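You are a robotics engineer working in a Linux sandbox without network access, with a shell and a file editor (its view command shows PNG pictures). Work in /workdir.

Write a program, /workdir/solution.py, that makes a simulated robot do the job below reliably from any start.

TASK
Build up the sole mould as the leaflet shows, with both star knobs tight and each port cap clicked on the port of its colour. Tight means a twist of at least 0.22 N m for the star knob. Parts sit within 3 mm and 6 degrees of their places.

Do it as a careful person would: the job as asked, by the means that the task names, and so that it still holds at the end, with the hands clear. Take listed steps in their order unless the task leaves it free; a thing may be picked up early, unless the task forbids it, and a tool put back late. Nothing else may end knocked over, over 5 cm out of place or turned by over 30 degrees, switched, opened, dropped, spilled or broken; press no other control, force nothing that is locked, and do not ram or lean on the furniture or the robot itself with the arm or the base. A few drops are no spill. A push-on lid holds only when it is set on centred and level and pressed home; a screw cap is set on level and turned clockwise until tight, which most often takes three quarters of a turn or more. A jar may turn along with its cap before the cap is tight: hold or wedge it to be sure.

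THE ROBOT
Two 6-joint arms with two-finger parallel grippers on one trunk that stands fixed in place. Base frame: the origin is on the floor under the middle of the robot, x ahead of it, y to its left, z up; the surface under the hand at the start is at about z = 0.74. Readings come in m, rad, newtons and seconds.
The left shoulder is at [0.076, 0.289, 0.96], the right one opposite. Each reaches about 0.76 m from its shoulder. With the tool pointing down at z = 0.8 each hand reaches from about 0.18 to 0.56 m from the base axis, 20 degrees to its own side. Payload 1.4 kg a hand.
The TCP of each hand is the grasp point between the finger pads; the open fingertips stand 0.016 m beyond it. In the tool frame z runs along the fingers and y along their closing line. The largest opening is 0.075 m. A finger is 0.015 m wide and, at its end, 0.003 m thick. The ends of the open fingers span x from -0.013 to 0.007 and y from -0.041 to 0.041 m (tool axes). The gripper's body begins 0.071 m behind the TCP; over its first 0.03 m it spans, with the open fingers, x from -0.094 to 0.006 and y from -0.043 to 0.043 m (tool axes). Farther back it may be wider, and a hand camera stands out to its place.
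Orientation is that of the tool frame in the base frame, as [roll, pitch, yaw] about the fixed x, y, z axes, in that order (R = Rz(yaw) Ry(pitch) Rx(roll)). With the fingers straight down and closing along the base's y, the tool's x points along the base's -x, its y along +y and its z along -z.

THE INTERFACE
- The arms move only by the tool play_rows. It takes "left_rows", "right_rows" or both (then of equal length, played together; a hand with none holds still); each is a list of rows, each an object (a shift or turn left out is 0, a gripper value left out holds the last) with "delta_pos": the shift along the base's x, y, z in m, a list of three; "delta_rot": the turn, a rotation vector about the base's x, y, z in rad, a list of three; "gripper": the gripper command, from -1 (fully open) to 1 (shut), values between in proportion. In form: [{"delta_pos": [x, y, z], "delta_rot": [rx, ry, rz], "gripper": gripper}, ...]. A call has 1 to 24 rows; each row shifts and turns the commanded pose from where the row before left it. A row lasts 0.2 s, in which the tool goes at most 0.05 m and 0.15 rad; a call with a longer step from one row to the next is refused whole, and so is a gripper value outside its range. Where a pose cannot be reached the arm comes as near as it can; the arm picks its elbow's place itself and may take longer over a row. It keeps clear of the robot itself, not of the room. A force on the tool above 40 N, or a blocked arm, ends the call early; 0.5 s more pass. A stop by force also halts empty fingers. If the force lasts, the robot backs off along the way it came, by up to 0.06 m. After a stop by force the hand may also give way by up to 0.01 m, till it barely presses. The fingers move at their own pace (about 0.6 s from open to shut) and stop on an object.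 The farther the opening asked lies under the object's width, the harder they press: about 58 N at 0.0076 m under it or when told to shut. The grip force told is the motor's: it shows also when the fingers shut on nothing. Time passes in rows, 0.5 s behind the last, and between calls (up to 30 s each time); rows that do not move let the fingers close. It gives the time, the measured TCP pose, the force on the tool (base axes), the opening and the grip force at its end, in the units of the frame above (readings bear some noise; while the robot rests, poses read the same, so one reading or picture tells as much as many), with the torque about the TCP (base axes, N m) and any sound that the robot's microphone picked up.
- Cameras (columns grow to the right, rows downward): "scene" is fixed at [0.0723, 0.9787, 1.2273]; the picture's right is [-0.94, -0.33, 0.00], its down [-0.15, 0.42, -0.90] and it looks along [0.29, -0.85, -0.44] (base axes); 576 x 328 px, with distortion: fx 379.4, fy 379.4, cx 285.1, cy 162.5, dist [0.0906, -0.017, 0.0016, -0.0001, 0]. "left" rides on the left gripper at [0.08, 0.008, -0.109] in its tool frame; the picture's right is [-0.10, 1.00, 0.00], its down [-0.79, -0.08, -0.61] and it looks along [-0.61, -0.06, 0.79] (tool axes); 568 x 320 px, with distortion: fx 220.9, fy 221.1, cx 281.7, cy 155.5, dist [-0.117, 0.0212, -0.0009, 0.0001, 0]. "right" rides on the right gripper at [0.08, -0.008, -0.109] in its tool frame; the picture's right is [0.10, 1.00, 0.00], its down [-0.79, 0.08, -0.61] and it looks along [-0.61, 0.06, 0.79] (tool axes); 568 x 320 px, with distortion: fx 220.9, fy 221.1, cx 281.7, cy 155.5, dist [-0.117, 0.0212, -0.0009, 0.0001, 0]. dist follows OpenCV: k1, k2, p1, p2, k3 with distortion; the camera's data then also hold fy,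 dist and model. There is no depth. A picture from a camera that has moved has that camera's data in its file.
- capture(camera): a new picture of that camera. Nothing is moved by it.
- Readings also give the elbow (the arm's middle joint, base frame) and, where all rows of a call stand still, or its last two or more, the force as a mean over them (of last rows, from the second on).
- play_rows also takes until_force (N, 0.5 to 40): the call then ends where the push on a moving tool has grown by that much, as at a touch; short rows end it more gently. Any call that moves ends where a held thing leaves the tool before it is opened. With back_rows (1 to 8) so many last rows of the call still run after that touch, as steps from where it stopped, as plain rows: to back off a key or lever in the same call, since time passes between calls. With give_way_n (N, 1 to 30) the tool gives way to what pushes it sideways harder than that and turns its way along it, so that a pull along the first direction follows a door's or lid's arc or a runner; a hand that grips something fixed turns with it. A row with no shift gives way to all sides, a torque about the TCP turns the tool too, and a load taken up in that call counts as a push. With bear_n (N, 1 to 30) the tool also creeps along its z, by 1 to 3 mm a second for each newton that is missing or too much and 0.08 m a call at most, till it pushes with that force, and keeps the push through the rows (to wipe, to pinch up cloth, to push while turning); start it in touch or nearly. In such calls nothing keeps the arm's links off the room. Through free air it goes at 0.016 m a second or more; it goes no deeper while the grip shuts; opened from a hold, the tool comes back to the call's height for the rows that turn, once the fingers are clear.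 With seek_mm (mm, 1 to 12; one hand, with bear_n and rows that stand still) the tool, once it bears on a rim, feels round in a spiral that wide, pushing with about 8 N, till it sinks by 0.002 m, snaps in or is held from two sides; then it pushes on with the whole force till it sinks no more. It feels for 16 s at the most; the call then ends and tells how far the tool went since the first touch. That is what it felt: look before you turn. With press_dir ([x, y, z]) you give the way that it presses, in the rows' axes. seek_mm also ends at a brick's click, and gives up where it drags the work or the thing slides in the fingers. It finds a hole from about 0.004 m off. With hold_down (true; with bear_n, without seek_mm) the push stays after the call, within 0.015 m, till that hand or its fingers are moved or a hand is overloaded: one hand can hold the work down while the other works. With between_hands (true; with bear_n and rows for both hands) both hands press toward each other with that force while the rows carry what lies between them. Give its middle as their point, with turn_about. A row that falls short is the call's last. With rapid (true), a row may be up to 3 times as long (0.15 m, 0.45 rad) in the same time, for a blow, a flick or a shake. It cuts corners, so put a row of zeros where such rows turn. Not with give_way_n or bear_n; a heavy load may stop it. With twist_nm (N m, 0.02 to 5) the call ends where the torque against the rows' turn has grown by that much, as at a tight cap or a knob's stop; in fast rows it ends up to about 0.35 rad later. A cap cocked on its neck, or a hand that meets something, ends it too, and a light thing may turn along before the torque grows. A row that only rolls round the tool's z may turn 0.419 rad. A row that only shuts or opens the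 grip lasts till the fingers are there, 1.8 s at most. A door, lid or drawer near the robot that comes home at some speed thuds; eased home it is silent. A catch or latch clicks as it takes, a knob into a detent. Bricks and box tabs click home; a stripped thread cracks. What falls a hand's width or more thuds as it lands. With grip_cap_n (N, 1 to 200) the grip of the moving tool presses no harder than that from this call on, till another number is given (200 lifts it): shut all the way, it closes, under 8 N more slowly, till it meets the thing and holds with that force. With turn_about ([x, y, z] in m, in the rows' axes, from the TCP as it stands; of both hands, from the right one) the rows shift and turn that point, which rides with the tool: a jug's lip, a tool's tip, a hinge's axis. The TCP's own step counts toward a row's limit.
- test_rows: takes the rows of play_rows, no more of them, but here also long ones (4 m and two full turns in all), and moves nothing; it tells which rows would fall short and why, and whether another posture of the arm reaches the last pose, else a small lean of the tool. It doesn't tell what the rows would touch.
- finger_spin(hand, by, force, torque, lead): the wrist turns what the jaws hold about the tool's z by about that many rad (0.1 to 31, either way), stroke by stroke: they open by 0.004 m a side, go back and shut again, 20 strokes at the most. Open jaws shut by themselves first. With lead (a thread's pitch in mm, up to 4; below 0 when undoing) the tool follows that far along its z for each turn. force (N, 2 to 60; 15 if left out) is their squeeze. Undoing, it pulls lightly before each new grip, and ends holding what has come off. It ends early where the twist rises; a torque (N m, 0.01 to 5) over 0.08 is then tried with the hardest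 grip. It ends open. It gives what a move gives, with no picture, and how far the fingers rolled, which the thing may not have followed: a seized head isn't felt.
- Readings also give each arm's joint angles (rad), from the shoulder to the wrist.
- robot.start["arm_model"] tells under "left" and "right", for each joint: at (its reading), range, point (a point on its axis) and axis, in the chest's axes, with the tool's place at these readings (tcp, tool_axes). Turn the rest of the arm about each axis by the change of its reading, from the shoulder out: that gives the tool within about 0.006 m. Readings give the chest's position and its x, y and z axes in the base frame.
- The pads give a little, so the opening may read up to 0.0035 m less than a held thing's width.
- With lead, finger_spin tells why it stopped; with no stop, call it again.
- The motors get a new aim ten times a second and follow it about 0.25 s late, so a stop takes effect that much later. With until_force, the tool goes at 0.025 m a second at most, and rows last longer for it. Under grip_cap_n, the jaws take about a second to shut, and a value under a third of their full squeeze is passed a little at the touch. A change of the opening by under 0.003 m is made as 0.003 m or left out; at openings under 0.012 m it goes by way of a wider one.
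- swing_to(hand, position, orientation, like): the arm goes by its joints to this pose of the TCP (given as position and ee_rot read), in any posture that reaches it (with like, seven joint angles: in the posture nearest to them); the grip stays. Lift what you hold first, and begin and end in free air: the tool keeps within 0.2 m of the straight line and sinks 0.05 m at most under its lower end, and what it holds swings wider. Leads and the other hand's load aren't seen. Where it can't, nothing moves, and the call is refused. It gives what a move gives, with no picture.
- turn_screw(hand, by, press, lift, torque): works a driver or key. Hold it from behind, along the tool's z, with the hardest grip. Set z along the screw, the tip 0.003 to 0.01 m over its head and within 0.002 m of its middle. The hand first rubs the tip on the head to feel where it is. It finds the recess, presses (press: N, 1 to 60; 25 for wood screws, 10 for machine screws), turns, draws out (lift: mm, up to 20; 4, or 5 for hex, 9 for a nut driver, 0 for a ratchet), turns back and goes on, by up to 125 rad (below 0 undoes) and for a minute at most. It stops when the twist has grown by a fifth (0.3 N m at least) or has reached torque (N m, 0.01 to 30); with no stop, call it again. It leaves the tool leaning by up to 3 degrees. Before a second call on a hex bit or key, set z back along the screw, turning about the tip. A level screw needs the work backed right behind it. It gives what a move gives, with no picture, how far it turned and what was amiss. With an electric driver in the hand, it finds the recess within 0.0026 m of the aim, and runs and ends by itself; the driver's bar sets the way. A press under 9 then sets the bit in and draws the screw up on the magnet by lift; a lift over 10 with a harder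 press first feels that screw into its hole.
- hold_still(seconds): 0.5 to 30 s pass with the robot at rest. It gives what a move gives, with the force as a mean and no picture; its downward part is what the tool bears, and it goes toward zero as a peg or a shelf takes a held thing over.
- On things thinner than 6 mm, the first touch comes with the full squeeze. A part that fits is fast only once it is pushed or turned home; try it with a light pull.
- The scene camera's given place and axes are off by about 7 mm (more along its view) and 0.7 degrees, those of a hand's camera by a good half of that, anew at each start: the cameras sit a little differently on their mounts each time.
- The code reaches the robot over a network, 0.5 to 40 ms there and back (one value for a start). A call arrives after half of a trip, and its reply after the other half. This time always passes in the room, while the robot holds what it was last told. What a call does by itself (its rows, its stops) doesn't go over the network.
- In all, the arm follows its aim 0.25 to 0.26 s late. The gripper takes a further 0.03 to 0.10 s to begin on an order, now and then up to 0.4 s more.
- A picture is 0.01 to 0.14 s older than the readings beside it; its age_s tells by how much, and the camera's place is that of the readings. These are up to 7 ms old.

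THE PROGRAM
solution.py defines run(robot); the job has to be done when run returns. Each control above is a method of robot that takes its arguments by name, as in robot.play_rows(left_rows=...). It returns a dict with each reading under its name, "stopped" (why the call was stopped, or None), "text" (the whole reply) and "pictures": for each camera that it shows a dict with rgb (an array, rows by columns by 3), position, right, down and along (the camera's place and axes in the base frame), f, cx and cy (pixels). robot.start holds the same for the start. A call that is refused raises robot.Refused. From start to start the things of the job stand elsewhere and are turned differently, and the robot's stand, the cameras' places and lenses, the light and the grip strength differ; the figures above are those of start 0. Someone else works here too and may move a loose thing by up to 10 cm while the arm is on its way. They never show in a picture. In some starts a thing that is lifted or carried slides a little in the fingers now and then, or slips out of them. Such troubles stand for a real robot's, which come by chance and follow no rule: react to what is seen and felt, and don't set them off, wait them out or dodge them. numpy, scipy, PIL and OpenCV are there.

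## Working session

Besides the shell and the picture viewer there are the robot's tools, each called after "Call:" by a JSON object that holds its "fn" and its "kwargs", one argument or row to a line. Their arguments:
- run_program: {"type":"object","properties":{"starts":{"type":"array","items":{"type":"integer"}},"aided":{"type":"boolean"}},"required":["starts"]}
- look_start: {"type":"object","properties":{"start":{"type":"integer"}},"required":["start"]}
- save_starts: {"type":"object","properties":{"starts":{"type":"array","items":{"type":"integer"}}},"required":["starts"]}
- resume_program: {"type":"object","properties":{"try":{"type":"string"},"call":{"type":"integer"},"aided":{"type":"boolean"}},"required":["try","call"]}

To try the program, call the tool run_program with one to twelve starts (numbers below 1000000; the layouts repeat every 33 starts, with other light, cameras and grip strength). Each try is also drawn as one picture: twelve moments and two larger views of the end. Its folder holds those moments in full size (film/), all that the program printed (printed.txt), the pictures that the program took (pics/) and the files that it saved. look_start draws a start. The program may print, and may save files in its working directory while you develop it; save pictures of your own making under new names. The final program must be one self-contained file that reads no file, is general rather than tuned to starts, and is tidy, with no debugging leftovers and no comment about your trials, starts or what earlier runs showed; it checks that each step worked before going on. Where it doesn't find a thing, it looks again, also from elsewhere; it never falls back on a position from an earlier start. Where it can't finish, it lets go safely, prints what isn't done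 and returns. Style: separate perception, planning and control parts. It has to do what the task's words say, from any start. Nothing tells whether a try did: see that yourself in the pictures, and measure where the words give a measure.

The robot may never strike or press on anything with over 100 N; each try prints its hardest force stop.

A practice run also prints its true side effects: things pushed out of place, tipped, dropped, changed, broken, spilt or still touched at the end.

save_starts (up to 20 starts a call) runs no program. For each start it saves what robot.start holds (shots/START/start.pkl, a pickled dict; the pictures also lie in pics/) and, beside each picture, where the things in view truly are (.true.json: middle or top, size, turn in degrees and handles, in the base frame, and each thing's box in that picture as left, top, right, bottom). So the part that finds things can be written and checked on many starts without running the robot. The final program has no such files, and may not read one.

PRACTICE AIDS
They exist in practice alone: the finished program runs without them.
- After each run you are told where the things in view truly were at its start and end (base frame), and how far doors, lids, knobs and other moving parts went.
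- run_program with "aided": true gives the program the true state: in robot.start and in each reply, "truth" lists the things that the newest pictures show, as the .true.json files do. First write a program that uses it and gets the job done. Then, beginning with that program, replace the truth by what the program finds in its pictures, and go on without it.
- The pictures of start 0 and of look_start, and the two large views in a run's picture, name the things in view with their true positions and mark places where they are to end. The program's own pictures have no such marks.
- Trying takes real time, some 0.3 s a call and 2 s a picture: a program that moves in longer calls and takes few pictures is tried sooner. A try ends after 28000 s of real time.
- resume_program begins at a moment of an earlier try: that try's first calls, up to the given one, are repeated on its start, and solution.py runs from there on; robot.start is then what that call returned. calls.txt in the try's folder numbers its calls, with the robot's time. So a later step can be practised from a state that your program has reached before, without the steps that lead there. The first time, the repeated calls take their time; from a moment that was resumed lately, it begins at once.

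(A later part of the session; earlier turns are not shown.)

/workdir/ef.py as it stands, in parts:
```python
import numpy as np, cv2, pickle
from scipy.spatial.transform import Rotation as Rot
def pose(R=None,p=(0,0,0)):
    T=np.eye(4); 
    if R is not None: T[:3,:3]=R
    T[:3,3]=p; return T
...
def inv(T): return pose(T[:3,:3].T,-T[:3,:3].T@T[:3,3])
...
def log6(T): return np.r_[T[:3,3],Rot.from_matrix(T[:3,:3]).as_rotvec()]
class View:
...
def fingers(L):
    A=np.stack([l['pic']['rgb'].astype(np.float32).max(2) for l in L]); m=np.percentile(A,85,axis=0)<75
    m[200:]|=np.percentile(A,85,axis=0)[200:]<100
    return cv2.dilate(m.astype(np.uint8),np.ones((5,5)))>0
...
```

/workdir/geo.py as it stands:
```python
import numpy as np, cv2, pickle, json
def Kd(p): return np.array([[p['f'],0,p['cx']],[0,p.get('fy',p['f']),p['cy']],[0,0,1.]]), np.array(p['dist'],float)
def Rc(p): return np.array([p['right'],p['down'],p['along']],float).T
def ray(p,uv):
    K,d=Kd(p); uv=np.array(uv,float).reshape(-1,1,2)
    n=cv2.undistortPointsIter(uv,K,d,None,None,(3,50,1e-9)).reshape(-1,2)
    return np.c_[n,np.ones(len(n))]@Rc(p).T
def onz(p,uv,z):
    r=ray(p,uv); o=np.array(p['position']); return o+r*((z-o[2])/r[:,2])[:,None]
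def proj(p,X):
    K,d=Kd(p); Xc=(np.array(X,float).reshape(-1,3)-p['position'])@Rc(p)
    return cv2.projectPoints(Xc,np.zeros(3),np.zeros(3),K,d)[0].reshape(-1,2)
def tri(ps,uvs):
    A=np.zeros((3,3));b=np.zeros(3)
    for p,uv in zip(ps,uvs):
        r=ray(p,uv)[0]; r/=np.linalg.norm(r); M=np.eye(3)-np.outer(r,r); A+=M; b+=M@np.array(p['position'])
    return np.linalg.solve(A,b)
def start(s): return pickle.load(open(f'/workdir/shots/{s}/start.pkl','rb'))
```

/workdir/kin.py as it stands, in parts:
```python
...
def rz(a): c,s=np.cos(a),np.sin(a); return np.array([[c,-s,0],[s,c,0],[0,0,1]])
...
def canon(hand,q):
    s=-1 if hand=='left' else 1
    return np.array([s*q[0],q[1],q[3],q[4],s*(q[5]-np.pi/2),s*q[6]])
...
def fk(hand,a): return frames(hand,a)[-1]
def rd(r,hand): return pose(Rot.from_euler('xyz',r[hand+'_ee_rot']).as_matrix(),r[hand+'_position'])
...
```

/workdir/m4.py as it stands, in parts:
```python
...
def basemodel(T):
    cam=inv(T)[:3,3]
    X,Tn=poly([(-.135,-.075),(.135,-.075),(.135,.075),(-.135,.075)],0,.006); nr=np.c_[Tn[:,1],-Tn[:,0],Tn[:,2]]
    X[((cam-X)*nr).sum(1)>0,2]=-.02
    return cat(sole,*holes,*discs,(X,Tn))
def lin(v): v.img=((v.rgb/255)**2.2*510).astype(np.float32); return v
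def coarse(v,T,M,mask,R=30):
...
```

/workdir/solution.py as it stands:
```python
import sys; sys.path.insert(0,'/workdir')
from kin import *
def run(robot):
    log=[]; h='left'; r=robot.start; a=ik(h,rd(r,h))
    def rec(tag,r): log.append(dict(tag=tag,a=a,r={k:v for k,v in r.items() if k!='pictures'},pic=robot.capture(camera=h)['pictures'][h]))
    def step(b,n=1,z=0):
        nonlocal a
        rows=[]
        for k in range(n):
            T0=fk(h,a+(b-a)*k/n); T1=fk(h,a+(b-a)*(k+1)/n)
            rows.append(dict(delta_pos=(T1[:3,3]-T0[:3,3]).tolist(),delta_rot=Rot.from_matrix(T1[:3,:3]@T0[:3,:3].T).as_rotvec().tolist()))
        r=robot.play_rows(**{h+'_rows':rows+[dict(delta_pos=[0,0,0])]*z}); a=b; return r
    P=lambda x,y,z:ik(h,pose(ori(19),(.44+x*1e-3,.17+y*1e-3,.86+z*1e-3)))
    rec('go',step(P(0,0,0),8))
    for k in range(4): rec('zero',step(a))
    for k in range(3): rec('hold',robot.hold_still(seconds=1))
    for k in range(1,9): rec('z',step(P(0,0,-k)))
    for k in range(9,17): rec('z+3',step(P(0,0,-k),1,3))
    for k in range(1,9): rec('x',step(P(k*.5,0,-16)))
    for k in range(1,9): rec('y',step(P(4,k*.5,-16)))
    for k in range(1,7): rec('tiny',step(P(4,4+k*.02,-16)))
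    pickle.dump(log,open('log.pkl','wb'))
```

```bash
cd /workdir; python - <<'E'
from m4 import *
np.set_printoptions(precision=2,suppress=True,linewidth=200)
L=pickle.load(open('runs/011_start0/log.pkl','rb')); h='left'
mask=fingers([l for l in pickle.load(open('runs/007_start0/log.pkl','rb'))['log'] if l['hand']==h])
Tb=pose(rz(np.radians(19)),(.417,.159,.76)); T=None
for l in L:
    v=lin(View(l['pic']))
    if T is None:
        T=inv(v.T)@Tb; T=coarse(v,T,basemodel(T),mask); T,r,ok=fit(v,T,*basemodel(T),rngs=(8,6,4,3),mask=mask,sig=[.02]*3+[.05]*3); T0=None
    T,r,ok=fit(v,T,*basemodel(T),rngs=(5,3,2,1.5,1.5),mask=mask)
    Tr=rd(l['r'],h)
    if T0 is None: T0=T; Tm=inv(Tr)@v.T; W=v.T@T
    Tv=W@inv(T)@inv(Tm); Tc=fk(h,l['a'])
    d=lambda A,B:np.r_[(A-B)[:3,3],log6(A@inv(B))[3:]]*1e3
    print(l['tag'].ljust(5),d(Tr,Tc),d(Tv,Tr).round(1),l['pic']['age_s'])
E
```

```text
go    [-2.6  -0.9   1.4  -0.86 -2.41 -2.02] [ 0.  0.  0.  0. -0. -0.] 0.021
zero  [-2.6  -0.8   1.6  -0.86 -2.41 -2.02] [ 0.1 -0.1 -0.2 -0.1  0.4  0.1] 0.042
zero  [-2.5  -0.8   1.6  -0.86 -2.41 -2.02] [ 0.  -0.1 -0.2  0.   0.4  0.2] 0.03
zero  [-2.5  -0.8   1.6  -0.86 -2.41 -2.02] [ 0.  -0.1 -0.2  0.2  0.3  0.1] 0.018
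zero  [-2.5  -0.8   1.6  -0.86 -2.41 -2.02] [-0.  -0.1 -0.2  0.2 -0.   0. ] 0.039
hold  [-2.5  -0.9   1.6  -0.86 -2.41 -2.02] [ 0.  -0.  -0.2 -0.   0.   0.1] 0.019
hold  [-2.4  -0.9   1.6  -0.86 -2.41 -2.02] [-0.   0.1 -0.2 -0.7 -0.3  0.1] 0.041
hold  [-2.4  -0.9   1.6  -0.86 -2.41 -2.02] [ 0.   0.1 -0.2 -0.7 -0.2  0. ] 0.021
z     [-2.1  -1.3   2.   -0.86 -2.41 -2.02] [-0.   0.4 -0.3 -0.6  0.   0.1] 0.042
z     [-0.6  -0.8   2.2  -1.77 -5.9  -0.03] [-0.1 -0.5 -0.  -0.6 -1.3 -1.8] 0.04
z     [ -0.1   -0.9    3.2   -2.36 -10.33  -0.05] [-0.2 -0.5 -0.2 -0.5  0.9 -1.7] 0.028
z     [-0.   -0.8   3.3  -3.01 -8.44 -0.04] [-0.2 -0.5 -0.4  0.5  0.7 -1.5] 0.016
z     [ 0.4  -0.9   2.6  -3.01 -8.44 -0.04] [-0.2 -0.4 -0.1  0.   0.1 -1.5] 0.014
z     [ 0.9  -0.9   2.2  -3.01 -8.44 -0.04] [-0.1 -0.5 -0.2  0.3  0.8 -1.6] 0.035
z     [ 0.3  -1.1   2.5  -1.77 -5.9  -0.03] [-0.1 -0.2 -0.2 -0.4 -0.8 -1.6] 0.023
z     [-0.3  -0.5   1.9  -1.77 -5.9  -0.03] [-0.  -0.5 -0.1  0.3  1.  -1.6] 0.021
z+3   [-0.3  -0.8   2.2  -1.77 -5.9  -0.03] [-0.  -0.2 -0.1  0.2  0.2 -1.8] 0.034
z+3   [-0.   -0.8   2.8  -1.12 -7.79 -0.03] [-0.1 -0.2 -0.1 -0.5  0.4 -1.1] 0.023
z+3   [-0.1  -0.8   2.5  -1.77 -5.9  -0.03] [ 0.1 -0.2 -0.2  0.4  0.2 -1.3] 0.022
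z+3   [-0.4  -0.8   1.7  -1.77 -5.9  -0.03] [ 0.  -0.1 -0.3  0.3 -1.6 -1.2] 0.044
z+3   [ 0.3  -0.7   2.4  -3.01 -8.44 -0.04] [-0.1 -0.2 -0.2  0.3 -0.9 -1.6] 0.033
z+3   [ 0.1  -0.6   2.1  -1.12 -7.79 -0.03] [ 0.1 -0.1 -0.2 -1.9  0.3 -1.4] 0.022
z+3   [ 0.2  -0.6   2.6  -1.77 -5.9  -0.03] [ 0.2 -0.1 -0.4 -1.  -1.1 -1. ] 0.021
z+3   [-0.2  -0.6   2.   -1.77 -5.9  -0.03] [ 0.2 -0.  -0.1 -0.4 -0.5 -1.3] 0.043
x     [-0.7  -0.6   2.   -1.77 -5.9  -0.03] [ 0.2 -0.  -0.2 -0.6 -0.4 -1.2] 0.031
x     [-1.1   0.1   1.5  -2.09 -4.95 -0.03] [ 0.4 -0.2 -0.2 -0.3 -0.6 -1.1] 0.029
x     [ 0.1  -0.7   1.7  -1.77 -5.9  -0.03] [ 0.4  0.  -0.1  0.2 -0.1 -1.1] 0.017
x     [-0.3  -0.7   1.8  -1.77 -5.9  -0.03] [ 0.3  0.1 -0.2 -0.3 -0.3 -0.9] 0.039
x     [-0.8  -0.7   1.8  -1.77 -5.9  -0.03] [ 0.4  0.1 -0.2 -0.3 -0.2 -1. ] 0.037
x     [-0.4  -0.8   0.8  -1.77 -5.9  -0.03] [ 0.2 -0.  -0.1 -0.1 -0.1 -0.9] 0.025
x     [-0.8  -0.2   1.1  -1.77 -5.9  -0.03] [ 0.3 -0.1 -0.2 -0.8 -1.3 -0.7] 0.046
x     [-0.4  -0.3   1.4  -1.77 -5.9  -0.03] [ 0.5 -0.3 -0.3 -0.4 -0.8 -0.7] 0.044
y     [-0.4  -0.8   1.4  -1.77 -5.9  -0.03] [ 0.5 -0.3 -0.3 -0.3 -0.7 -0.8] 0.042
y     [-0.2  -0.9   0.9  -1.76 -5.9   1.97] [ 0.2 -0.7  0.1  0.4 -0.1 -2.9] 0.03
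y     [-0.   -0.9   1.2  -1.76 -5.9   1.97] [ 0.1 -0.3 -0.3 -0.4 -1.3 -2.2] 0.028
y     [-0.   -1.4   1.1  -1.76 -5.9   1.97] [ 0.1 -0.3 -0.2 -0.4 -1.4 -2.1] 0.016
y     [-0.   -1.9   1.1  -1.76 -5.9   1.97] [ 0.1 -0.3 -0.2 -0.2 -0.8 -2. ] 0.037
y     [ 0.2  -1.5   1.2  -1.76 -5.9   1.97] [ 0.2 -0.2 -0.3 -0.6 -0.5 -1.8] 0.025
y     [ 0.2  -2.    1.2  -1.76 -5.9   1.97] [ 0.2 -0.2 -0.3 -0.8 -0.6 -1.8] 0.023
y     [ 0.5  -1.5   1.1  -1.76 -5.9   1.97] [ 0.1 -0.2 -0.1 -1.9 -0.5 -1.8] 0.034
tiny  [ 0.5  -1.52  1.1  -1.76 -5.9   1.97] [ 0.1 -0.2 -0.1 -2.1 -0.8 -1.9] 0.042
tiny  [ 0.5  -1.54  1.1  -1.76 -5.9   1.97] [ 0.  -0.2 -0.1 -2.3 -0.8 -1.8] 0.02
tiny  [ 0.5  -1.56  1.   -1.76 -5.9   1.97] [ 0.1 -0.3 -0.1 -0.5 -0.4 -1.5] 0.018
tiny  [ 0.5  -1.58  1.   -1.76 -5.9   1.97] [ 0.  -0.3 -0.1 -0.2 -0.7 -1.7] 0.039
tiny  [ 0.5  -1.6   1.   -1.76 -5.9   1.97] [ 0.1 -0.2 -0.2 -0.4 -0.5 -1.7] 0.037
tiny  [ 0.4  -1.62  1.   -1.76 -5.9   1.97] [ 0.2 -0.3 -0.2  0.1 -0.4 -1.8] 0.025
```

```bash
cd /workdir
python - <<'E'
from kin import *
from geo import start
np.set_printoptions(precision=2,suppress=True,linewidth=200)
A=[]
for s in range(36):
    S=start(s); row=[]
    for h in('left','right'):
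        row+=list(log6(inv(fk(h,canon(h,S[h+'_joint angles'])))@rd(S,h))[:3]*1e3)+list(log6(inv(rd(S,h))@View(S['pictures'][h]).T)*1e3)
    A.append(row+list(np.array(S['chest position'])*1e3))
A=np.array(A); print(A.mean(0)); print(A.std(0)); print([k for k in S if k not in('pictures',)])
P,sole=pickle.load(open('b1_2.2.pkl','rb')); print((sole[0][::4,:2]*1e3).round(1).tolist())
print({k:v for k,v in S['pictures']['left'].items() if k!='rgb'})
E
```

```text
[  -0.38    0.06    0.01   79.92    7.76 -109.22 -496.77 -547.81 1601.64   -0.45    0.1     0.01   80.2    -7.74 -109.62 -534.05 -483.92 1415.62    0.02    0.04  960.01]
[0.2  0.22 0.29 0.84 0.85 0.15 1.37 1.05 1.13 0.19 0.22 0.19 0.52 0.49 0.31 1.12 1.33 1.02 0.1  0.1  0.09]
['stopped', 'text', 'clock', 'left_position', 'left_ee_rot', 'left_wrist_force', 'left_moment', 'left_grip_width', 'left_grip_force', 'left_joint angles', 'left_elbow', 'right_position', 'right_ee_rot', 'right_wrist_force', 'right_moment', 'right_grip_width', 'right_grip_force', 'right_joint angles', 'right_elbow', 'chest position', 'chest axes', 'arm_model']
[[26.9, 28.8], [15.2, 27.4], [3.5, 25.7], [-8.2, 23.9], [-20.0, 22.9], [-31.8, 22.7], [-43.6, 22.3], [-55.4, 21.1], [-66.3, 16.8], [-73.6, 7.8], [-74.8, -3.9], [-69.5, -14.2], [-59.4, -20.2], [-47.8, -22.2], [-36.0, -22.9], [-24.2, -23.7], [-12.4, -24.7], [-0.7, -26.0], [11.1, -27.6], [22.8, -28.6], [34.6, -28.2], [46.3, -26.1], [57.3, -21.8], [66.7, -14.8], [73.3, -5.0], [75.5, 6.5], [71.3, 17.3], [61.8, 24.1], [50.5, 27.4], [38.7, 28.8]]
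{'position': array([0.18, 0.08, 1.12]), 'right': array([0.1, 1. , 0. ]), 'down': array([ 0.79, -0.08,  0.61]), 'along': array([ 0.61, -0.06, -0.79]), 'f': 220.9, 'cx': 281.7, 'cy': 155.5, 'fy': 221.1, 'dist': array([-0.12,  0.02, -0.  ,  0.  ,  0.  ]), 'model': 'radial', 'age_s': 0.054}
```

```bash
cd /workdir; python - <<'E'
from kin import *
from geo import start
np.set_printoptions(precision=6,suppress=True,linewidth=200)
for s in range(6):
    S=start(s); p=S['pictures']['left']; print(S['left_position'],S['left_ee_rot'],p['position'],p['right'],p['along'], (log6(inv(rd(S,'left'))@View(p).T)[:3]*1e3).round(2))
L=pickle.load(open('runs/011_start0/log.pkl','rb'))
print(np.array([log6(inv(rd(l['r'],'left'))@View(l['pic']).T) for l in L]).std(0)*1e3)
L=[l for l in pickle.load(open('runs/008_start5/log.pkl','rb'))['log'] if l['hand']=='left']
for l in L[:14]: print((log6(inv(rd(l['r'],'left'))@View(l['pic']).T)*1e3).round(1), np.degrees(canon('left',l['r']['left_joint angles'])).round())
E
```

```text
[0.3204, 0.0898, 0.9645] [-3.137, -0.003, 3.14] [0.2417 0.098  1.074 ] [ 0.0994  0.9951 -0.0067] [ 0.607  -0.0659 -0.7919] [  79.04    7.57 -109.3 ]
[0.2967, 0.1533, 0.9872] [3.14, 0.002, -3.142] [0.2169 0.1598 1.0963] [0.0984 0.9951 0.0028] [ 0.6115 -0.0582 -0.7891] [  79.58    6.64 -109.25]
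[0.3079, 0.1255, 0.9638] [3.133, -0.009, 3.14] [0.229  0.1338 1.0738] [0.1008 0.9949 0.0075] [ 0.6018 -0.0549 -0.7967] [  79.9     9.11 -109.21]
[0.3488, 0.186, 0.9625] [-3.133, 0.003, -3.14] [0.2682 0.1937 1.0714] [ 0.0974  0.9952 -0.0088] [ 0.6099 -0.0667 -0.7897] [  80.26    6.89 -109.2 ]
[0.3299, 0.4333, 0.9643] [3.14, 0.0, 3.142] [0.2482 0.4407 1.0734] [0.0982 0.9952 0.0022] [ 0.6094 -0.0584 -0.7907] [  81.7     7.61 -109.09]
[0.3227, 0.0924, 0.9627] [-3.138, 0.007, -3.14] [0.2425 0.0997 1.0715] [ 0.0964  0.9953 -0.003 ] [ 0.6137 -0.0618 -0.7871] [  79.42    7.03 -109.38]
[0.126119 0.155627 0.110937 0.438966 0.639824 0.497125]
[  78.8    7.8 -109.4 -495.5 -546.9 1602.8] [-28.  35.  69.  75.  -5.  31.]
[  78.9    8.7 -108.7 -496.5 -547.8 1600.6] [-21.  12. 102.  63.  11.  71.]
[  81.1    7.5 -109.4 -496.  -546.6 1601.7] [-14.  10. 104.  68.  -6. -93.]
[  79.     8.  -109.2 -496.5 -546.4 1601.5] [-11.  60.  34.  76.  16.  67.]
[  81.1    7.1 -109.4 -497.7 -547.1 1602.6] [-20.  39.  75.  74. -16. -96.]
[  80.4    6.5 -109.1 -495.8 -545.2 1602.4] [ -6.  45.  63.  76.   8. -46.]
[  80.     7.  -109.4 -495.8 -545.1 1602.8] [-27.  26.  94.  44. -22. -43.]
[  78.8    8.2 -109.3 -495.3 -548.7 1601. ] [-32.  52.  49.  82.  -1.  45.]
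[  80.4    6.6 -109.1 -496.3 -546.3 1602.4] [-25.  43.  71.  55.  -5. -62.]
[  80.2    6.8 -109.2 -496.6 -547.1 1601.6] [-27.  26.  82.  60. -16. -51.]
[  78.8    7.8 -108.7 -496.6 -546.9 1601.1] [-11.  14. 113.  25.  21.  42.]
[  79.1    7.  -108.8 -494.8 -546.  1601.3] [ 1. 39. 72. 62. 13. 25.]
[  81.2    7.5 -109.3 -496.3 -548.  1602. ] [  -1.   50.   50.   81.    3. -100.]
[  79.4    7.1 -108.7 -495.7 -547.  1601.7] [-20.  31.  85.  43.  12.   7.]
```

```bash
mkdir -p /workdir/src; cd /workdir; cat > src/a_geometry.py <<'E'
"""Builds up the sole mould with two arms and their hand cameras.

The file has five parts: geometry, models (robot and mould), perception, planning and control,
followed by the job itself. Lengths are metres unless multiplied by MM; poses are 4x4 matrices.
"""
import itertools
from collections import namedtuple

import cv2
import numpy as np
from scipy.interpolate import CubicSpline
from scipy.spatial.transform import Rotation

MM = 1e-3
DEG = np.pi / 180
HANDS = ('left', 'right')
TABLE = 0.74


class Trouble(Exception):
    """A step did not work out."""


# ======================================================================================
# Geometry
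# ======================================================================================

def pose(rotation=np.eye(3), position=(0, 0, 0)):
    T = np.eye(4)
    T[:3, :3], T[:3, 3] = rotation, position
    return T


def shift(x=0., y=0., z=0.):
    return pose(position=(x, y, z))


def turn(axis, angle):
    """Rotation about the x (0), y (1) or z (2) axis."""
    T, i, j = np.eye(4), (axis + 1) % 3, (axis + 2) % 3
    T[i, i] = T[j, j] = np.cos(angle)
    T[j, i], T[i, j] = np.sin(angle), -np.sin(angle)
    return T


def flat(x, y, z, yaw):
    return shift(x, y, z) @ turn(2, yaw)


def yaw_of(T):
    return np.arctan2(T[1, 0], T[0, 0])


def lean_of(T):
    """Angle between a frame's z axis and the vertical."""
    return np.arccos(np.clip(T[2, 2], -1, 1))


def inv(T):
    return pose(T[:3, :3].T, -T[:3, :3].T @ T[:3, 3])


def apply(T, points):
    return np.asarray(points, float) @ T[:3, :3].T + T[:3, 3]


def from_twist(v):
    return pose(cv2.Rodrigues(np.array(v[3:], float))[0], v[:3])


def to_twist(T):
    return np.r_[T[:3, 3], Rotation.from_matrix(T[:3, :3]).as_rotvec()]


def adjoint(T):
    """Carries a twist (shift, turn) from frame T into T's parent frame."""
    R, (x, y, z) = T[:3, :3], T[:3, 3]
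    A = np.zeros((6, 6))
    A[:3, :3] = A[3:, 3:] = R
    A[:3, 3:] = np.array([[0, -z, y], [z, 0, -x], [-y, x, 0]]) @ R
    return A


def difference(goal, T):
    """Shift and rotation vector, both in the parent's axes, that take T to goal."""
    return np.r_[goal[:3, 3] - T[:3, 3], to_twist(goal @ inv(T))[3:]]


def displaced(T, step):
    """The inverse of difference()."""
    return pose(from_twist(step)[:3, :3] @ T[:3, :3], T[:3, 3] + step[:3])


def spread(mm, degrees):
    """Covariance of a twist from standard deviations, one or three of each kind."""
    return np.diag(np.r_[np.ones(3) * mm * MM, np.ones(3) * degrees * DEG] ** 2)


def unit(v):
    return v / (np.linalg.norm(v, axis=-1, keepdims=True) + 1e-12)


def norm(v):
    return np.linalg.norm(v, axis=-1)


def circle(x, y, radius, n=16):
    a = np.arange(n) * 2 * np.pi / n
    return np.c_[x + radius * np.cos(a), y + radius * np.sin(a)]


def box(x0, x1, y0, y1):
    return np.array([(x0, y0), (x1, y0), (x1, y1), (x0, y1)], float)


def along(points, step, closed=True):
    """Points about one step apart on a polyline, with their tangents."""
    points = np.asarray(points, float)
    ends = np.roll(points, -1, 0) if closed else points[1:]
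    samples = [(a + (b - a) * (k + .5) / n, unit(b - a)) for a, b in zip(points, ends)
               for n in [max(1, round(norm(b - a) / step))] for k in range(n)]
    return np.array([s[0] for s in samples]), np.array([s[1] for s in samples])


class Solids:
    """A union of convex solids, each given as planes n.x + d <= 0."""

    def __init__(self, pieces):
        self.pieces = list(pieces)
        self.planes = np.vstack(self.pieces) if self.pieces else np.array([[0, 0, 1, 1e3]])
        self.firsts = np.cumsum([0] + [len(p) for p in self.pieces[:-1]])

    def __add__(self, other):
        return Solids(self.pieces + other.pieces)

    def placed(self, T, grown=0.):
        return Solids(p @ inv(T) - (0, 0, 0, grown) for p in self.pieces)

    def distance(self, points):
        """A lower bound of each point's distance; negative inside."""
        heights = points @ self.planes[:, :3].T + self.planes[:, 3]
        return np.maximum.reduceat(heights, self.firsts, axis=-1).min(-1)

    def hide(self, points, eye):
        """Whether the straight way from each point to the eye passes through a solid."""
        here = points @ self.planes[:, :3].T + self.planes[:, 3]
        rate = self.planes @ np.r_[eye, 1] - here + 1e-12
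        crossing = -here / rate
        enters = np.maximum.reduceat(np.where(rate < 0, crossing, 0), self.firsts, axis=1)
        leaves = np.minimum.reduceat(np.where(rate > 0, crossing, 1), self.firsts, axis=1)
        return (np.maximum(enters, 0) < np.minimum(leaves, 1)).any(1)


def hull(points):
    """The planes of the convex hull of some points."""
    return np.unique(ConvexHull(points).equations.round(7), axis=0)
E
sed -i 's/^from scipy.spatial.transform import Rotation/from scipy.spatial import ConvexHull\nfrom scipy.spatial.transform import Rotation/' src/a_geometry.py
cat > src/b_robot.py <<'E'


# ======================================================================================
# Models
# ======================================================================================

class Shape:
    """A rigid body: solids for clearance and occlusion, edges for fitting. Built in mm."""

    def __init__(self):
        self.solids = Solids([])
        self.corners = []
        self.edges = np.zeros((0, 13))      # point, tangent, both face normals, crease shows
        self.barrels = []                   # x, y, radius, bottom, top of round sides

    def solid(self, corners):
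        self.corners.append(np.array(corners) * MM)
        self.solids += Solids([hull(self.corners[-1])])
        return self

    def edge(self, points, tangents, one, other, crease):
        n = len(points)
        faces = [np.broadcast_to(f, (n, 3)) for f in (one, other)]
        self.edges = np.vstack([self.edges, np.c_[points * MM, tangents, *faces, np.full(n, crease)]])
        return self

    def rim(self, outline, z, step, up=1, crease=True, closed=True):
        """The edge of a level face; the outline runs anticlockwise round the material."""
        points, tangents = along(np.c_[outline, np.full(len(outline), z)], step, closed)
        return self.edge(points, tangents, (0, 0, up), np.cross(tangents, (0, 0, 1)), crease)

    def hole(self, x, y, radius, z, up=1):
        return self.rim(circle(x, y, radius * 1.018, 12)[::-1], z, 99, up)

    def block(self, outline, bottom, top):
        return self.solid([(*p, z) for p in outline for z in (bottom, top)])

    def prism(self, outline, bottom, top, step, crease=True):
        self.rim(outline, top, step, 1, crease).rim(outline, bottom, step, -1, crease)
        return self.block(outline, bottom, top)

    def cylinder(self, x, y, radius, bottom, top, crease=False):
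        self.barrels.append(np.array([x, y, radius, bottom, top]) * MM)
        for z, up in ((top, 1), (bottom, -1)):
            self.rim(circle(x, y, radius * 1.01, 20), z, 99, up, crease)
        return self.block(circle(x, y, radius, 10), bottom, top)

    def outline(self, eye):
        """Points and tangents of the edges that an eye, given in the body's frame, can see."""
        e = self.edges
        one, other = (((eye - e[:, :3]) * e[:, k:k + 3]).sum(1) > 0 for k in (6, 9))
        rows = [e[(one != other) | (one & other & (e[:, 12] > 0)), :6]]
        for x, y, radius, bottom, top in self.barrels:
            away = eye[:2] - (x, y)
            if norm(away) > 1.5 * radius:
                n = max(1, int((top - bottom) / (3 * MM)))
                for side in (-1, 1):
                    a = np.arctan2(away[1], away[0]) + side * np.arccos(radius / norm(away))
                    rows.append([(x + radius * np.cos(a), y + radius * np.sin(a),
                                  bottom + (top - bottom) * (k + .5) / n, 0, 0, 1) for k in range(n)])
        rows = np.vstack(rows)
        rows = rows[~self.solids.placed(np.eye(4), -0.5 * MM).hide(rows[:, :3], eye)]
        return rows[:, :3], rows[:, 3:]


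# Sections of a finger in the tool frame: z, back x, front x, thickness (mm).
FINGER = np.array([(15.7, -4.4, 6.5, 2.8), (8.2, -11.4, 6.9, 4.2), (0, -18.4, 7, 5.5), (-10, -27, 7, 7.6),
                   (-20, -37, 7.3, 10.7), (-32, -49, 7.3, 15.9), (-45, -63, 7, 21.7), (-71, -94, 7, 24.4)])
PALM = box(-94, 8, -55, 55), -150, -66
WRIST = circle(-44, 0, 42, 8), -215, -150
CAMERA = box(0, 108, -28, 28), -150, -100
OPEN = 75 * MM


def gripper_shape(width):
    """Fingers and palm at an opening, with the finger edges that the hand's camera sees."""
    shape, half = Shape(), width / MM / 2
    for side in (-1, 1):
        for a, b in ((0, 3), (3, 7)):
            shape.solid([(x, side * (half + t), z) for z, back, front, thick in FINGER[[a, b]]
                         for x in (back, front) for t in (0, thick)])
        outer = [(6.9, 3.1, 14), (6.8, 4.6, 6), (7.2, 5.8, -2), (6.5, 7.6, -10), (7.4, 10.7, -20),
                 (7.3, 15.9, -32), (7, 21.7, -45)]
        inner = [(2.7, 0, 15.8), (-4.4, 0, 15.7), (-11.4, 0, 8.2), (-18.4, 0, -.1), (-24.1, 0, -11.4)]
        for line in (outer, inner, [(6.8, .6, 15.4), (6.9, 2.5, 15.4)]):
            points = (np.array(line) + (0, half, 0)) * (1, side, 1)
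            shape.edge(*along(points, 3, False), (1, 0, 0), (1, 0, 0), True)
    return shape.block(*PALM)


class Linkage:
    """The nominal kinematics of one arm, in six joint angles."""
    AXES = (2, 1, 1, 1, 0, 2)
    LINKS = [shift(), shift(.02), shift(z=.264), shift(-.06, 0, .245), shift(z=.0741), shift()]
    TOOL = shift(.0444, 0, .1662)
    MASSES = ((1, (0, 0, .13), 1.2), (2, (-.05, 0, .13), 1.), (3, (0, 0, .04), .45),
              (4, (0, 0, .02), .4), (5, (0, 0, .07), .7))
    LOW = np.array([-2.5, -1.53, .04, -1.53, -1.53, -2.05])
    HIGH = np.array([2.5, 2.05, 3.05, 1.53, 1.53, 2.05])

    def __init__(self, hand, chest):
        self.origin = np.array(chest) + (.06, .3 if hand == 'left' else -.3, 0)

    def frames(self, q):
        """The frame of every joint, then that of the tool."""
        frames = [shift(*self.origin)]
        for link, axis, angle in zip(self.LINKS, self.AXES, q):
            frames.append(frames[-1] @ link @ turn(axis, angle))
        return frames[1:] + [frames[-1] @ self.TOOL]

    def twists(self, frames):
        """What each joint's turning does, as columns in the base frame."""
        axes = np.array([F[:3, a] for F, a in zip(frames, self.AXES)])
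        return np.c_[np.cross([F[:3, 3] for F in frames[:6]], axes), axes].T

    def gravity(self, q):
        frames = self.frames(q)
        twists, torque = self.twists(frames), np.zeros(6)
        for k, centre, mass in self.MASSES:
            x, y, _ = apply(frames[k], centre)
            torque[:k + 1] += np.array([0, 0, -1, -y, x, 0]) @ twists[:, :k + 1] * 9.81 * mass
        return torque

    def angles(self, T):
        """Joint angles for one tool pose or a stack of them, limits aside; NaN out of reach."""
        R = T[..., :3, :3]
        x, y, z = np.moveaxis(T[..., :3, 3] - R @ self.TOOL[:3, 3] - self.origin, -1, 0)
        q0 = np.arctan2(y, x)
        radial = np.cos(q0)[..., None] * R[..., 0, :] + np.sin(q0)[..., None] * R[..., 1, :]
        across = np.cos(q0)[..., None] * R[..., 1, :] - np.sin(q0)[..., None] * R[..., 0, :]
        pitch = np.arctan2(radial[..., 2], R[..., 2, 2]) % (2 * np.pi)
        upper, fore, wrist = self.LINKS[2][2, 3], self.LINKS[3][:3, 3], self.LINKS[4][2, 3]
        out = np.hypot(x, y) - self.LINKS[1][0, 3] - wrist * np.sin(pitch)
        up = z - wrist * np.cos(pitch)
        c = (out ** 2 + up ** 2 - upper ** 2 - fore @ fore) / (2 * upper * norm(fore))
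        bend = np.arccos(np.where(abs(c) <= 1, c, np.nan))
        q1 = np.arctan2(out, up) - np.arctan2(norm(fore) * np.sin(bend), upper + norm(fore) * c)
        q2 = bend - np.arctan2(fore[0], fore[2])
        return np.stack([q0, q1, q2, pitch - q1 - q2, -np.arcsin(np.clip(across[..., 2], -1, 1)),
                         np.arctan2(across[..., 0], across[..., 1])], -1)


def tool_pose(position, yaw=0., tilt=0., roll=0.):
    """Fingers down, the camera towards the robot at yaw 0; tilt points them away from the camera."""
    return flat(*position, yaw) @ turn(1, np.pi - tilt) @ turn(0, roll)
E
cat > src/d_vision.py <<'E'


# ======================================================================================
# Perception
# ======================================================================================

class View:
    """One picture of a hand camera, with the arm's readings at that moment."""

    def __init__(self, picture, hand, reading, width):
        self.rgb = np.ascontiguousarray(picture['rgb'][..., :3])
        self.light = (self.rgb.astype(np.float32) / 255) ** 2.2
        self.focal = np.array([picture['f'], picture['fy']])
        self.centre = np.array([picture['cx'], picture['cy']])
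        self.lens = np.array(picture['dist'], float)
        self.size = np.array(self.rgb.shape[1::-1])
        self.hand, self.reading, self.width = hand, reading, width
        self.tool = self.camera = None      # calibrated poses
        self.blockers = Solids([])

    def pixels(self, points):
        """Where points given in the camera's frame appear."""
        x, y = np.moveaxis(np.clip(points[..., :2] / np.maximum(points[..., 2:], MM), -2, 2), -1, 0)
        k1, k2, p1, p2, k3 = self.lens
        r2 = x * x + y * y
        gain = 1 + r2 * (k1 + r2 * (k2 + r2 * k3))
        return np.stack([x * gain + 2 * p1 * x * y + p2 * (r2 + 2 * x * x),
                         y * gain + p1 * (r2 + 2 * y * y) + 2 * p2 * x * y], -1) * self.focal + self.centre

    def project(self, points):
        return self.pixels(apply(inv(self.camera), points))

    def rays(self, pixels):
        """The viewing directions of pixels, in the base frame."""
        K = np.array([[self.focal[0], 0, self.centre[0]], [0, self.focal[1], self.centre[1]], [0, 0, 1]])
        xy = cv2.undistortPointsIter(np.array(pixels, float).reshape(-1, 1, 2), K, self.lens, None, None,
                                     (3, 30, 1e-7)).reshape(-1, 2)
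        return np.c_[xy, np.ones(len(xy))] @ self.camera[:3, :3].T

    def on_plane(self, pixels, z):
        rays, eye = self.rays(pixels), self.camera[:3, 3]
        return eye + rays * (z - eye[2]) / np.minimum(rays[:, 2:], -1e-3)

    def inside(self, pixels, border=3):
        return ((pixels > border) & (pixels < self.size - 1 - border)).all(-1)

    @staticmethod
    def sample(image, pixels, method=cv2.INTER_LINEAR):
        return cv2.remap(image, pixels.astype(np.float32), None, method, borderMode=cv2.BORDER_REPLICATE)


class Edges:
    """A shape's edges in one view, each paired with the best contrast step across it."""

    def __init__(self, view, shape, T, reach, blockers):
        body = inv(view.camera) @ T
        points, tangents = shape.outline(inv(body)[:3, 3])
        seen = apply(body, points)
        keep = view.inside(view.pixels(seen)) & (seen[:, 2] > .03)
        keep[keep] = ~blockers.hide(apply(T, points[keep]), view.camera[:3, 3])
        self.view, self.points, seen = view, points[keep], seen[keep]
        self.pixels = view.pixels(seen)
        slopes = np.stack([view.pixels(seen + e) - self.pixels for e in np.eye(3) * 1e-5], -1) / 1e-5
        ways = unit(np.einsum('nij,nj->ni', slopes, tangents[keep] @ body[:3, :3].T))
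        self.normals = ways[:, ::-1] * (1, -1)
        self.gains = np.einsum('ni,nij->nj', self.normals, slopes) * seen[:, 2:]
        self.offsets, self.strength = self.search(ways, reach) if len(seen) else np.zeros((2, 0))

    def search(self, ways, reach):
        steps = np.arange(-reach - 1.5, reach + 1.6, .5)
        lines = self.pixels[:, None] + steps[:, None] * self.normals[:, None]
        profile = sum(View.sample(self.view.light, lines + k * ways[:, None], cv2.INTER_CUBIC) for k in (-1, 0, 1)) / 3
        slope, steps = norm(profile[:, 2:] - profile[:, :-2]), steps[1:-1]
        contrast = 75 * slope / np.sqrt(abs(profile[:, 1:-1].mean(2)) + .004)
        peak = (slope[:, 1:-1] >= slope[:, 2:]) & (slope[:, 1:-1] >= slope[:, :-2])
        score = peak * contrast[:, 1:-1] * np.exp(-.5 * (steps[1:-1] / (.7 * reach)) ** 2)
        rows, best = np.arange(len(score)), score.argmax(1) + 1
        a, b, c = (slope[rows, best + k] for k in (-1, 0, 1))
        offsets = steps[best] + .25 * np.clip((a - c) / np.minimum(a - 2 * b + c, -1e-9), -1, 1)
        return offsets, contrast[rows, best] * peak[rows, best - 1]

    def misses(self, T):
        """How far each edge lies from its contrast step, in pixels, and how the pose changes that."""
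        body = inv(self.view.camera) @ T
        seen = apply(body, self.points)
        pull = self.gains @ body[:3, :3] / seen[:, 2:]
        return (self.gains * seen).sum(1) / seen[:, 2] - self.offsets, np.c_[pull, np.cross(self.points, pull)]

    def equations(self, T, scale):
        miss, J = self.misses(T)
        weight = np.clip(self.strength / 4 - .5, 0, 1) / (1 + (miss / scale) ** 2) ** 2 / max(scale, .5) ** 2
        return J.T @ (weight[:, None] * J), J.T @ (weight * miss)

    def hits(self, T):
        return (abs(self.misses(T)[0]) < .6) & (self.strength > 4)


Fit = namedtuple('Fit', 'pose information hits edges')
PICTURE_NOISE = spread(.3, .08)


def fit_pose(views, shape, T, doubt, reaches=(4, 3, 2, 1.5), surroundings=Solids([]), own_gripper=True):
    """Refines a shape's pose from its edges. With several views each camera may be a little off."""
    start, prior = T, np.linalg.inv(doubt)
    slack = [np.zeros(6) for _ in views]
    for reach in reaches:
        matches = [Edges(v, shape, T @ from_twist(s), reach, v.blockers + surroundings if own_gripper else surroundings)
                   for v, s in zip(views, slack)]
        for _ in range(3):
            information, pull, parts = np.zeros((6, 6)), np.zeros(6), []
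            for match, s in zip(matches, slack):
                H, b = match.equations(T @ from_twist(s), .3 * reach)
                A = adjoint(inv(T) @ match.view.tool)
                noise = A @ PICTURE_NOISE @ A.T * (len(views) > 1)
                damping = np.linalg.inv(np.eye(6) + H @ noise)
                parts.append((noise, damping @ H, damping @ (b - H @ s)))
                information, pull = information + parts[-1][1], pull + parts[-1][2]
            step = -np.linalg.solve(information + prior, pull + prior @ to_twist(inv(start) @ T))
            slack = [-noise @ (b + H @ step) for noise, H, b in parts]
            T = T @ from_twist(step)
    hits = [m.hits(T @ from_twist(s)) for m, s in zip(matches, slack)]
    return Fit(T, information, sum(h.sum() for h in hits), sum(len(h) for h in hits))


class Calibration:
    """Where the arms and their cameras truly are, found from pictures of the landmarks.

    Per arm it estimates six joint offsets, the arm's mounting, the camera's mounting and the
    joints' sag per torque; per landmark its place on the table.
    """
    ARM_DOUBT = np.r_[[.05] * 6, [.012] * 3, [.025] * 3, [.004] * 3, [.008] * 3, 1e-5, .002, .003, .008, .008, 1e-5]
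    MARK_DOUBT = np.array([.015, .015, .05])
    MARKS = ('base', 'parts board', 'plates board')

    def __init__(self, linkages, mounts):
        self.linkages, self.mounts = linkages, mounts
        self.doubt = np.r_[self.ARM_DOUBT, self.ARM_DOUBT, np.tile(self.MARK_DOUBT, len(self.MARKS))]
        self.values = np.zeros(len(self.doubt))
        self.covariance = np.diag(self.doubt ** 2)
        self.marks, self.sightings = {}, []

    def columns(self, name):
        first = 24 * HANDS.index(name) if name in HANDS else 48 + 3 * self.MARKS.index(name)
        return slice(first, first + (24 if name in HANDS else 3))

    def mark(self, name):
        x, y, yaw = self.values[self.columns(name)]
        return self.marks[name] @ flat(x, y, 0, yaw)

    def mount(self, hand):
        """The camera's pose in the tool frame."""
        return self.mounts[hand] @ from_twist(self.values[self.columns(hand)][12:18])

    def stand(self, hand):
        origin = shift(*self.linkages[hand].origin)
        return origin @ from_twist(self.values[self.columns(hand)][6:12]) @ inv(origin)

    def true_frames(self, hand, q, torque):
        x, stand = self.values[self.columns(hand)], self.stand(hand)
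        return [stand @ F for F in self.linkages[hand].frames(q + x[:6] + x[18:] * torque)]

    def tool(self, hand, q):
        return self.true_frames(hand, q, self.linkages[hand].gravity(q))[-1]

    def angles(self, hand, T, sag=True):
        """The joint readings at which the tool truly has pose T."""
        linkage, x = self.linkages[hand], self.values[self.columns(hand)]
        q = linkage.angles(inv(self.stand(hand)) @ T) - x[:6]
        return q - x[18:] * linkage.gravity(q) if sag else q

    def locate(self, view):
        view.tool = self.tool(view.hand, view.reading)
        view.camera = view.tool @ self.mount(view.hand)
        view.blockers = gripper_shape(view.width).solids.placed(view.tool, 1.5 * MM)

    def predict(self, hand, q, torque, name):
        """A landmark's pose in the camera frame, its slope by the estimates, and its noise."""
        J, own = np.zeros((6, len(self.values))), self.columns(hand)
        if name == 'fingers':
            J[:, own][:, 12:18] = -adjoint(self.mount(hand))
            return inv(self.mount(hand)), J, spread(.1, .05)
        linkage, frames, mark = self.linkages[hand], self.true_frames(hand, q, torque), self.mark(name)
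        camera, joints = frames[-1] @ self.mount(hand), linkage.twists(frames)
        J[:, own] = -adjoint(inv(mark)) @ np.c_[joints, adjoint(shift(*linkage.origin)), adjoint(camera), joints * torque]
        J[:, self.columns(name)] = np.eye(6)[:, [0, 1, 5]]
        A = adjoint(inv(mark) @ frames[-1])
        return inv(camera) @ mark, J, A @ PICTURE_NOISE @ A.T

    def doubt_of(self, view, name):
        """The covariance of a landmark's pose as this view should show it."""
        _, J, noise = self.predict(view.hand, view.reading, self.linkages[view.hand].gravity(view.reading), name)
        return J @ self.covariance @ J.T + noise

    def add(self, view, name, fit):
        torque = self.linkages[view.hand].gravity(view.reading)
        self.sightings.append((view.hand, view.reading, torque, name, inv(view.camera) @ fit.pose, fit.information))

    def solve(self, rounds=2, robust=True):
        for _ in range(rounds):
            H, b = np.diag(self.doubt ** -2), self.values * self.doubt ** -2
            for hand, q, torque, name, seen, information in self.sightings:
                expected, J, noise = self.predict(hand, q, torque, name)
                miss = to_twist(inv(seen) @ expected)
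                W = np.linalg.solve(np.eye(6) + information @ noise, information)
                W = W / (1 + robust * (miss @ W @ miss) / 20)
                H, b = H + J.T @ W @ J, b + J.T @ W @ miss
            self.covariance = np.linalg.inv(H)
            self.values = self.values - self.covariance @ b
E
cat > build.sh <<'E'
#!/bin/bash
cd /workdir; cat src/*.py > sol.py
E
chmod +x build.sh
```

```text
(no output)
```

```bash
cd /workdir; cat > solution.py <<'E'
import sys,pickle; sys.path.insert(0,'/workdir')
from sol import *
SURVEY={'left':[(.30,.14,.93,0,-15),(.40,.14,.93,0,-12),(.50,.12,.92,0,0),(.42,.08,.92,60,-5),(.50,.30,.92,0,0),(.40,.30,.96,0,-12),(.30,.32,.93,0,-15),(.38,.30,.92,80,-10),
  (.30,.52,.93,0,-15),(.40,.52,.93,0,-12),(.48,.50,.92,0,0),(.42,.42,.92,-70,-5),(.34,.30,.93,-60,-10),(.28,.50,.95,0,0)],
 'right':[(.30,-.22,.90,0,-15),(.38,-.22,.90,0,-10),(.46,-.22,.90,0,-5),(.54,-.20,.90,0,5),(.50,-.04,.90,0,5),(.40,-.04,.90,0,-8),(.31,-.04,.90,0,-15),(.32,.08,.94,30,5),(.42,.04,.92,90,5),(.34,.02,.95,110,0),(.42,-.12,.92,90,-10),(.40,-.16,.90,-80,-10),(.28,-.4,.95,0,0)]}
def run(robot):
    log=[]; r=robot.start
    for h in HANDS:
        K=Linkage(h,r['chest position'])
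        def rd(r): return pose(Rotation.from_euler('xyz',r[h+'_ee_rot']).as_matrix(),r[h+'_position'])
        for x,y,z,yaw,tilt in SURVEY[h]:
            a=K.angles(rd(r)); b=K.angles(tool_pose((x,y,z),yaw*DEG,tilt*DEG))
            n=1
            while True:
                P=[K.frames(a+(b-a)*k/n)[-1] for k in range(n+1)]; D=[difference(B,A) for A,B in zip(P,P[1:])]
                if max(max(norm(d[:3])/.048,norm(d[3:])/.145) for d in D)<1: break
                n+=1
            for k in range(0,n,24): r=robot.play_rows(**{h+'_rows':[dict(delta_pos=d[:3].tolist(),delta_rot=d[3:].tolist()) for d in D[k:k+24]]})
            log.append(dict(hand=h,r={k:v for k,v in r.items() if k!='pictures'},pic=robot.capture(camera=h)['pictures'][h]))
    pickle.dump(dict(log=log,start=robot.start),open('log.pkl','wb'))
E
./build.sh; python - <<'E'
from solution import *
np.set_printoptions(precision=2,suppress=True)
for h in HANDS:
    K=Linkage(h,(0,0,.96))
    for x,y,z,yaw,tilt in SURVEY[h]:
        T=tool_pose((x,y,z),yaw*DEG,tilt*DEG); q=K.angles(T); m=np.minimum(q-K.LOW,K.HIGH-q).min()
        if not m>.08 or abs(K.frames(q)[-1]-T).max()>1e-6: print(h,x,y,z,yaw,tilt,q,m)
E
```

```text
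left 0.4 0.14 0.93 0 -12 [-0.37  0.8   0.96  1.58  0.07 -0.36] -0.04737046222461272
left 0.5 0.12 0.92 0 0 [-0.36   nan   nan   nan -0.   -0.36] nan
left 0.5 0.3 0.92 0 0 [ 0.    0.97  0.64  1.53 -0.    0.  ] -0.0012163078392180005
left 0.4 0.3 0.96 0 -12 [ 0.    0.66  1.08  1.61 -0.    0.  ] -0.07815100504971695
left 0.4 0.52 0.93 0 -12 [ 0.48  0.97  0.65  1.71 -0.1   0.48] -0.1772414610643296
left 0.48 0.5 0.92 0 0 [0.41  nan  nan  nan 0.   0.41] nan
right 0.54 -0.2 0.9 0 5 [0.19  nan  nan  nan 0.02 0.19] nan
right 0.5 -0.04 0.9 0 5 [0.51  nan  nan  nan 0.04 0.5 ] nan
right 0.4 -0.04 0.9 0 -8 [ 0.57  0.99  0.71  1.56 -0.07  0.56] -0.028281710317277442
right 0.32 0.08 0.94 30 5 [0.94 1.01 0.47 1.58 0.04 0.42] -0.05183818649538563
right 0.42 0.04 0.92 90 5 [ 0.8    nan   nan   nan -0.06 -0.77] nan
right 0.34 0.02 0.95 110 0 [ 0.94  0.74  0.92  1.47 -0.   -0.98] 0.05654142191712541
```

```bash
cd /workdir; python - <<'E'
import re
s=open('solution.py').read()
a=s.index('SURVEY='); b=s.index('def run')
s=s[:a]+'''SURVEY={'left':[(.30,.14,.93,0,-15),(.40,.14,.93,0,-3),(.50,.14,.92,0,15),(.42,.08,.92,60,-5),(.51,.30,.92,0,10),(.40,.30,.96,0,-4),(.30,.32,.93,0,-15),(.38,.30,.92,80,-10),
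  (.30,.50,.93,0,-10),(.39,.50,.93,0,0),(.48,.50,.92,0,15),(.42,.42,.92,-70,-5),(.34,.30,.93,-60,-10),(.28,.50,.95,0,0)],
 'right':[(.30,-.22,.90,0,-15),(.38,-.22,.90,0,-10),(.46,-.22,.90,0,0),(.54,-.20,.90,0,18),(.48,-.05,.90,0,18),(.39,-.05,.90,0,0),(.31,-.04,.90,0,-15),(.32,.07,.94,30,12),(.40,.04,.92,100,10),(.33,.0,.95,110,0),(.42,-.12,.92,90,-10),(.40,-.16,.90,-80,-10),(.28,-.4,.95,0,0)]}
'''+s[b:]
open('solution.py','w').write(s)
E
python - <<'E'
import sys; sys.path.insert(0,'/workdir')
from solution import *
np.set_printoptions(precision=2,suppress=True)
for h in HANDS:
    K=Linkage(h,(0,0,.96))
    for x,y,z,yaw,tilt in SURVEY[h]:
        T=tool_pose((x,y,z),yaw*DEG,tilt*DEG); q=K.angles(T); m=np.minimum(q-K.LOW,K.HIGH-q).min()
        if not m>.04 or q[2]<.45 or abs(K.frames(q)[-1]-T).max()>1e-6: print(h,x,y,z,yaw,tilt,q,m)
E
```

```text
(no output)
```

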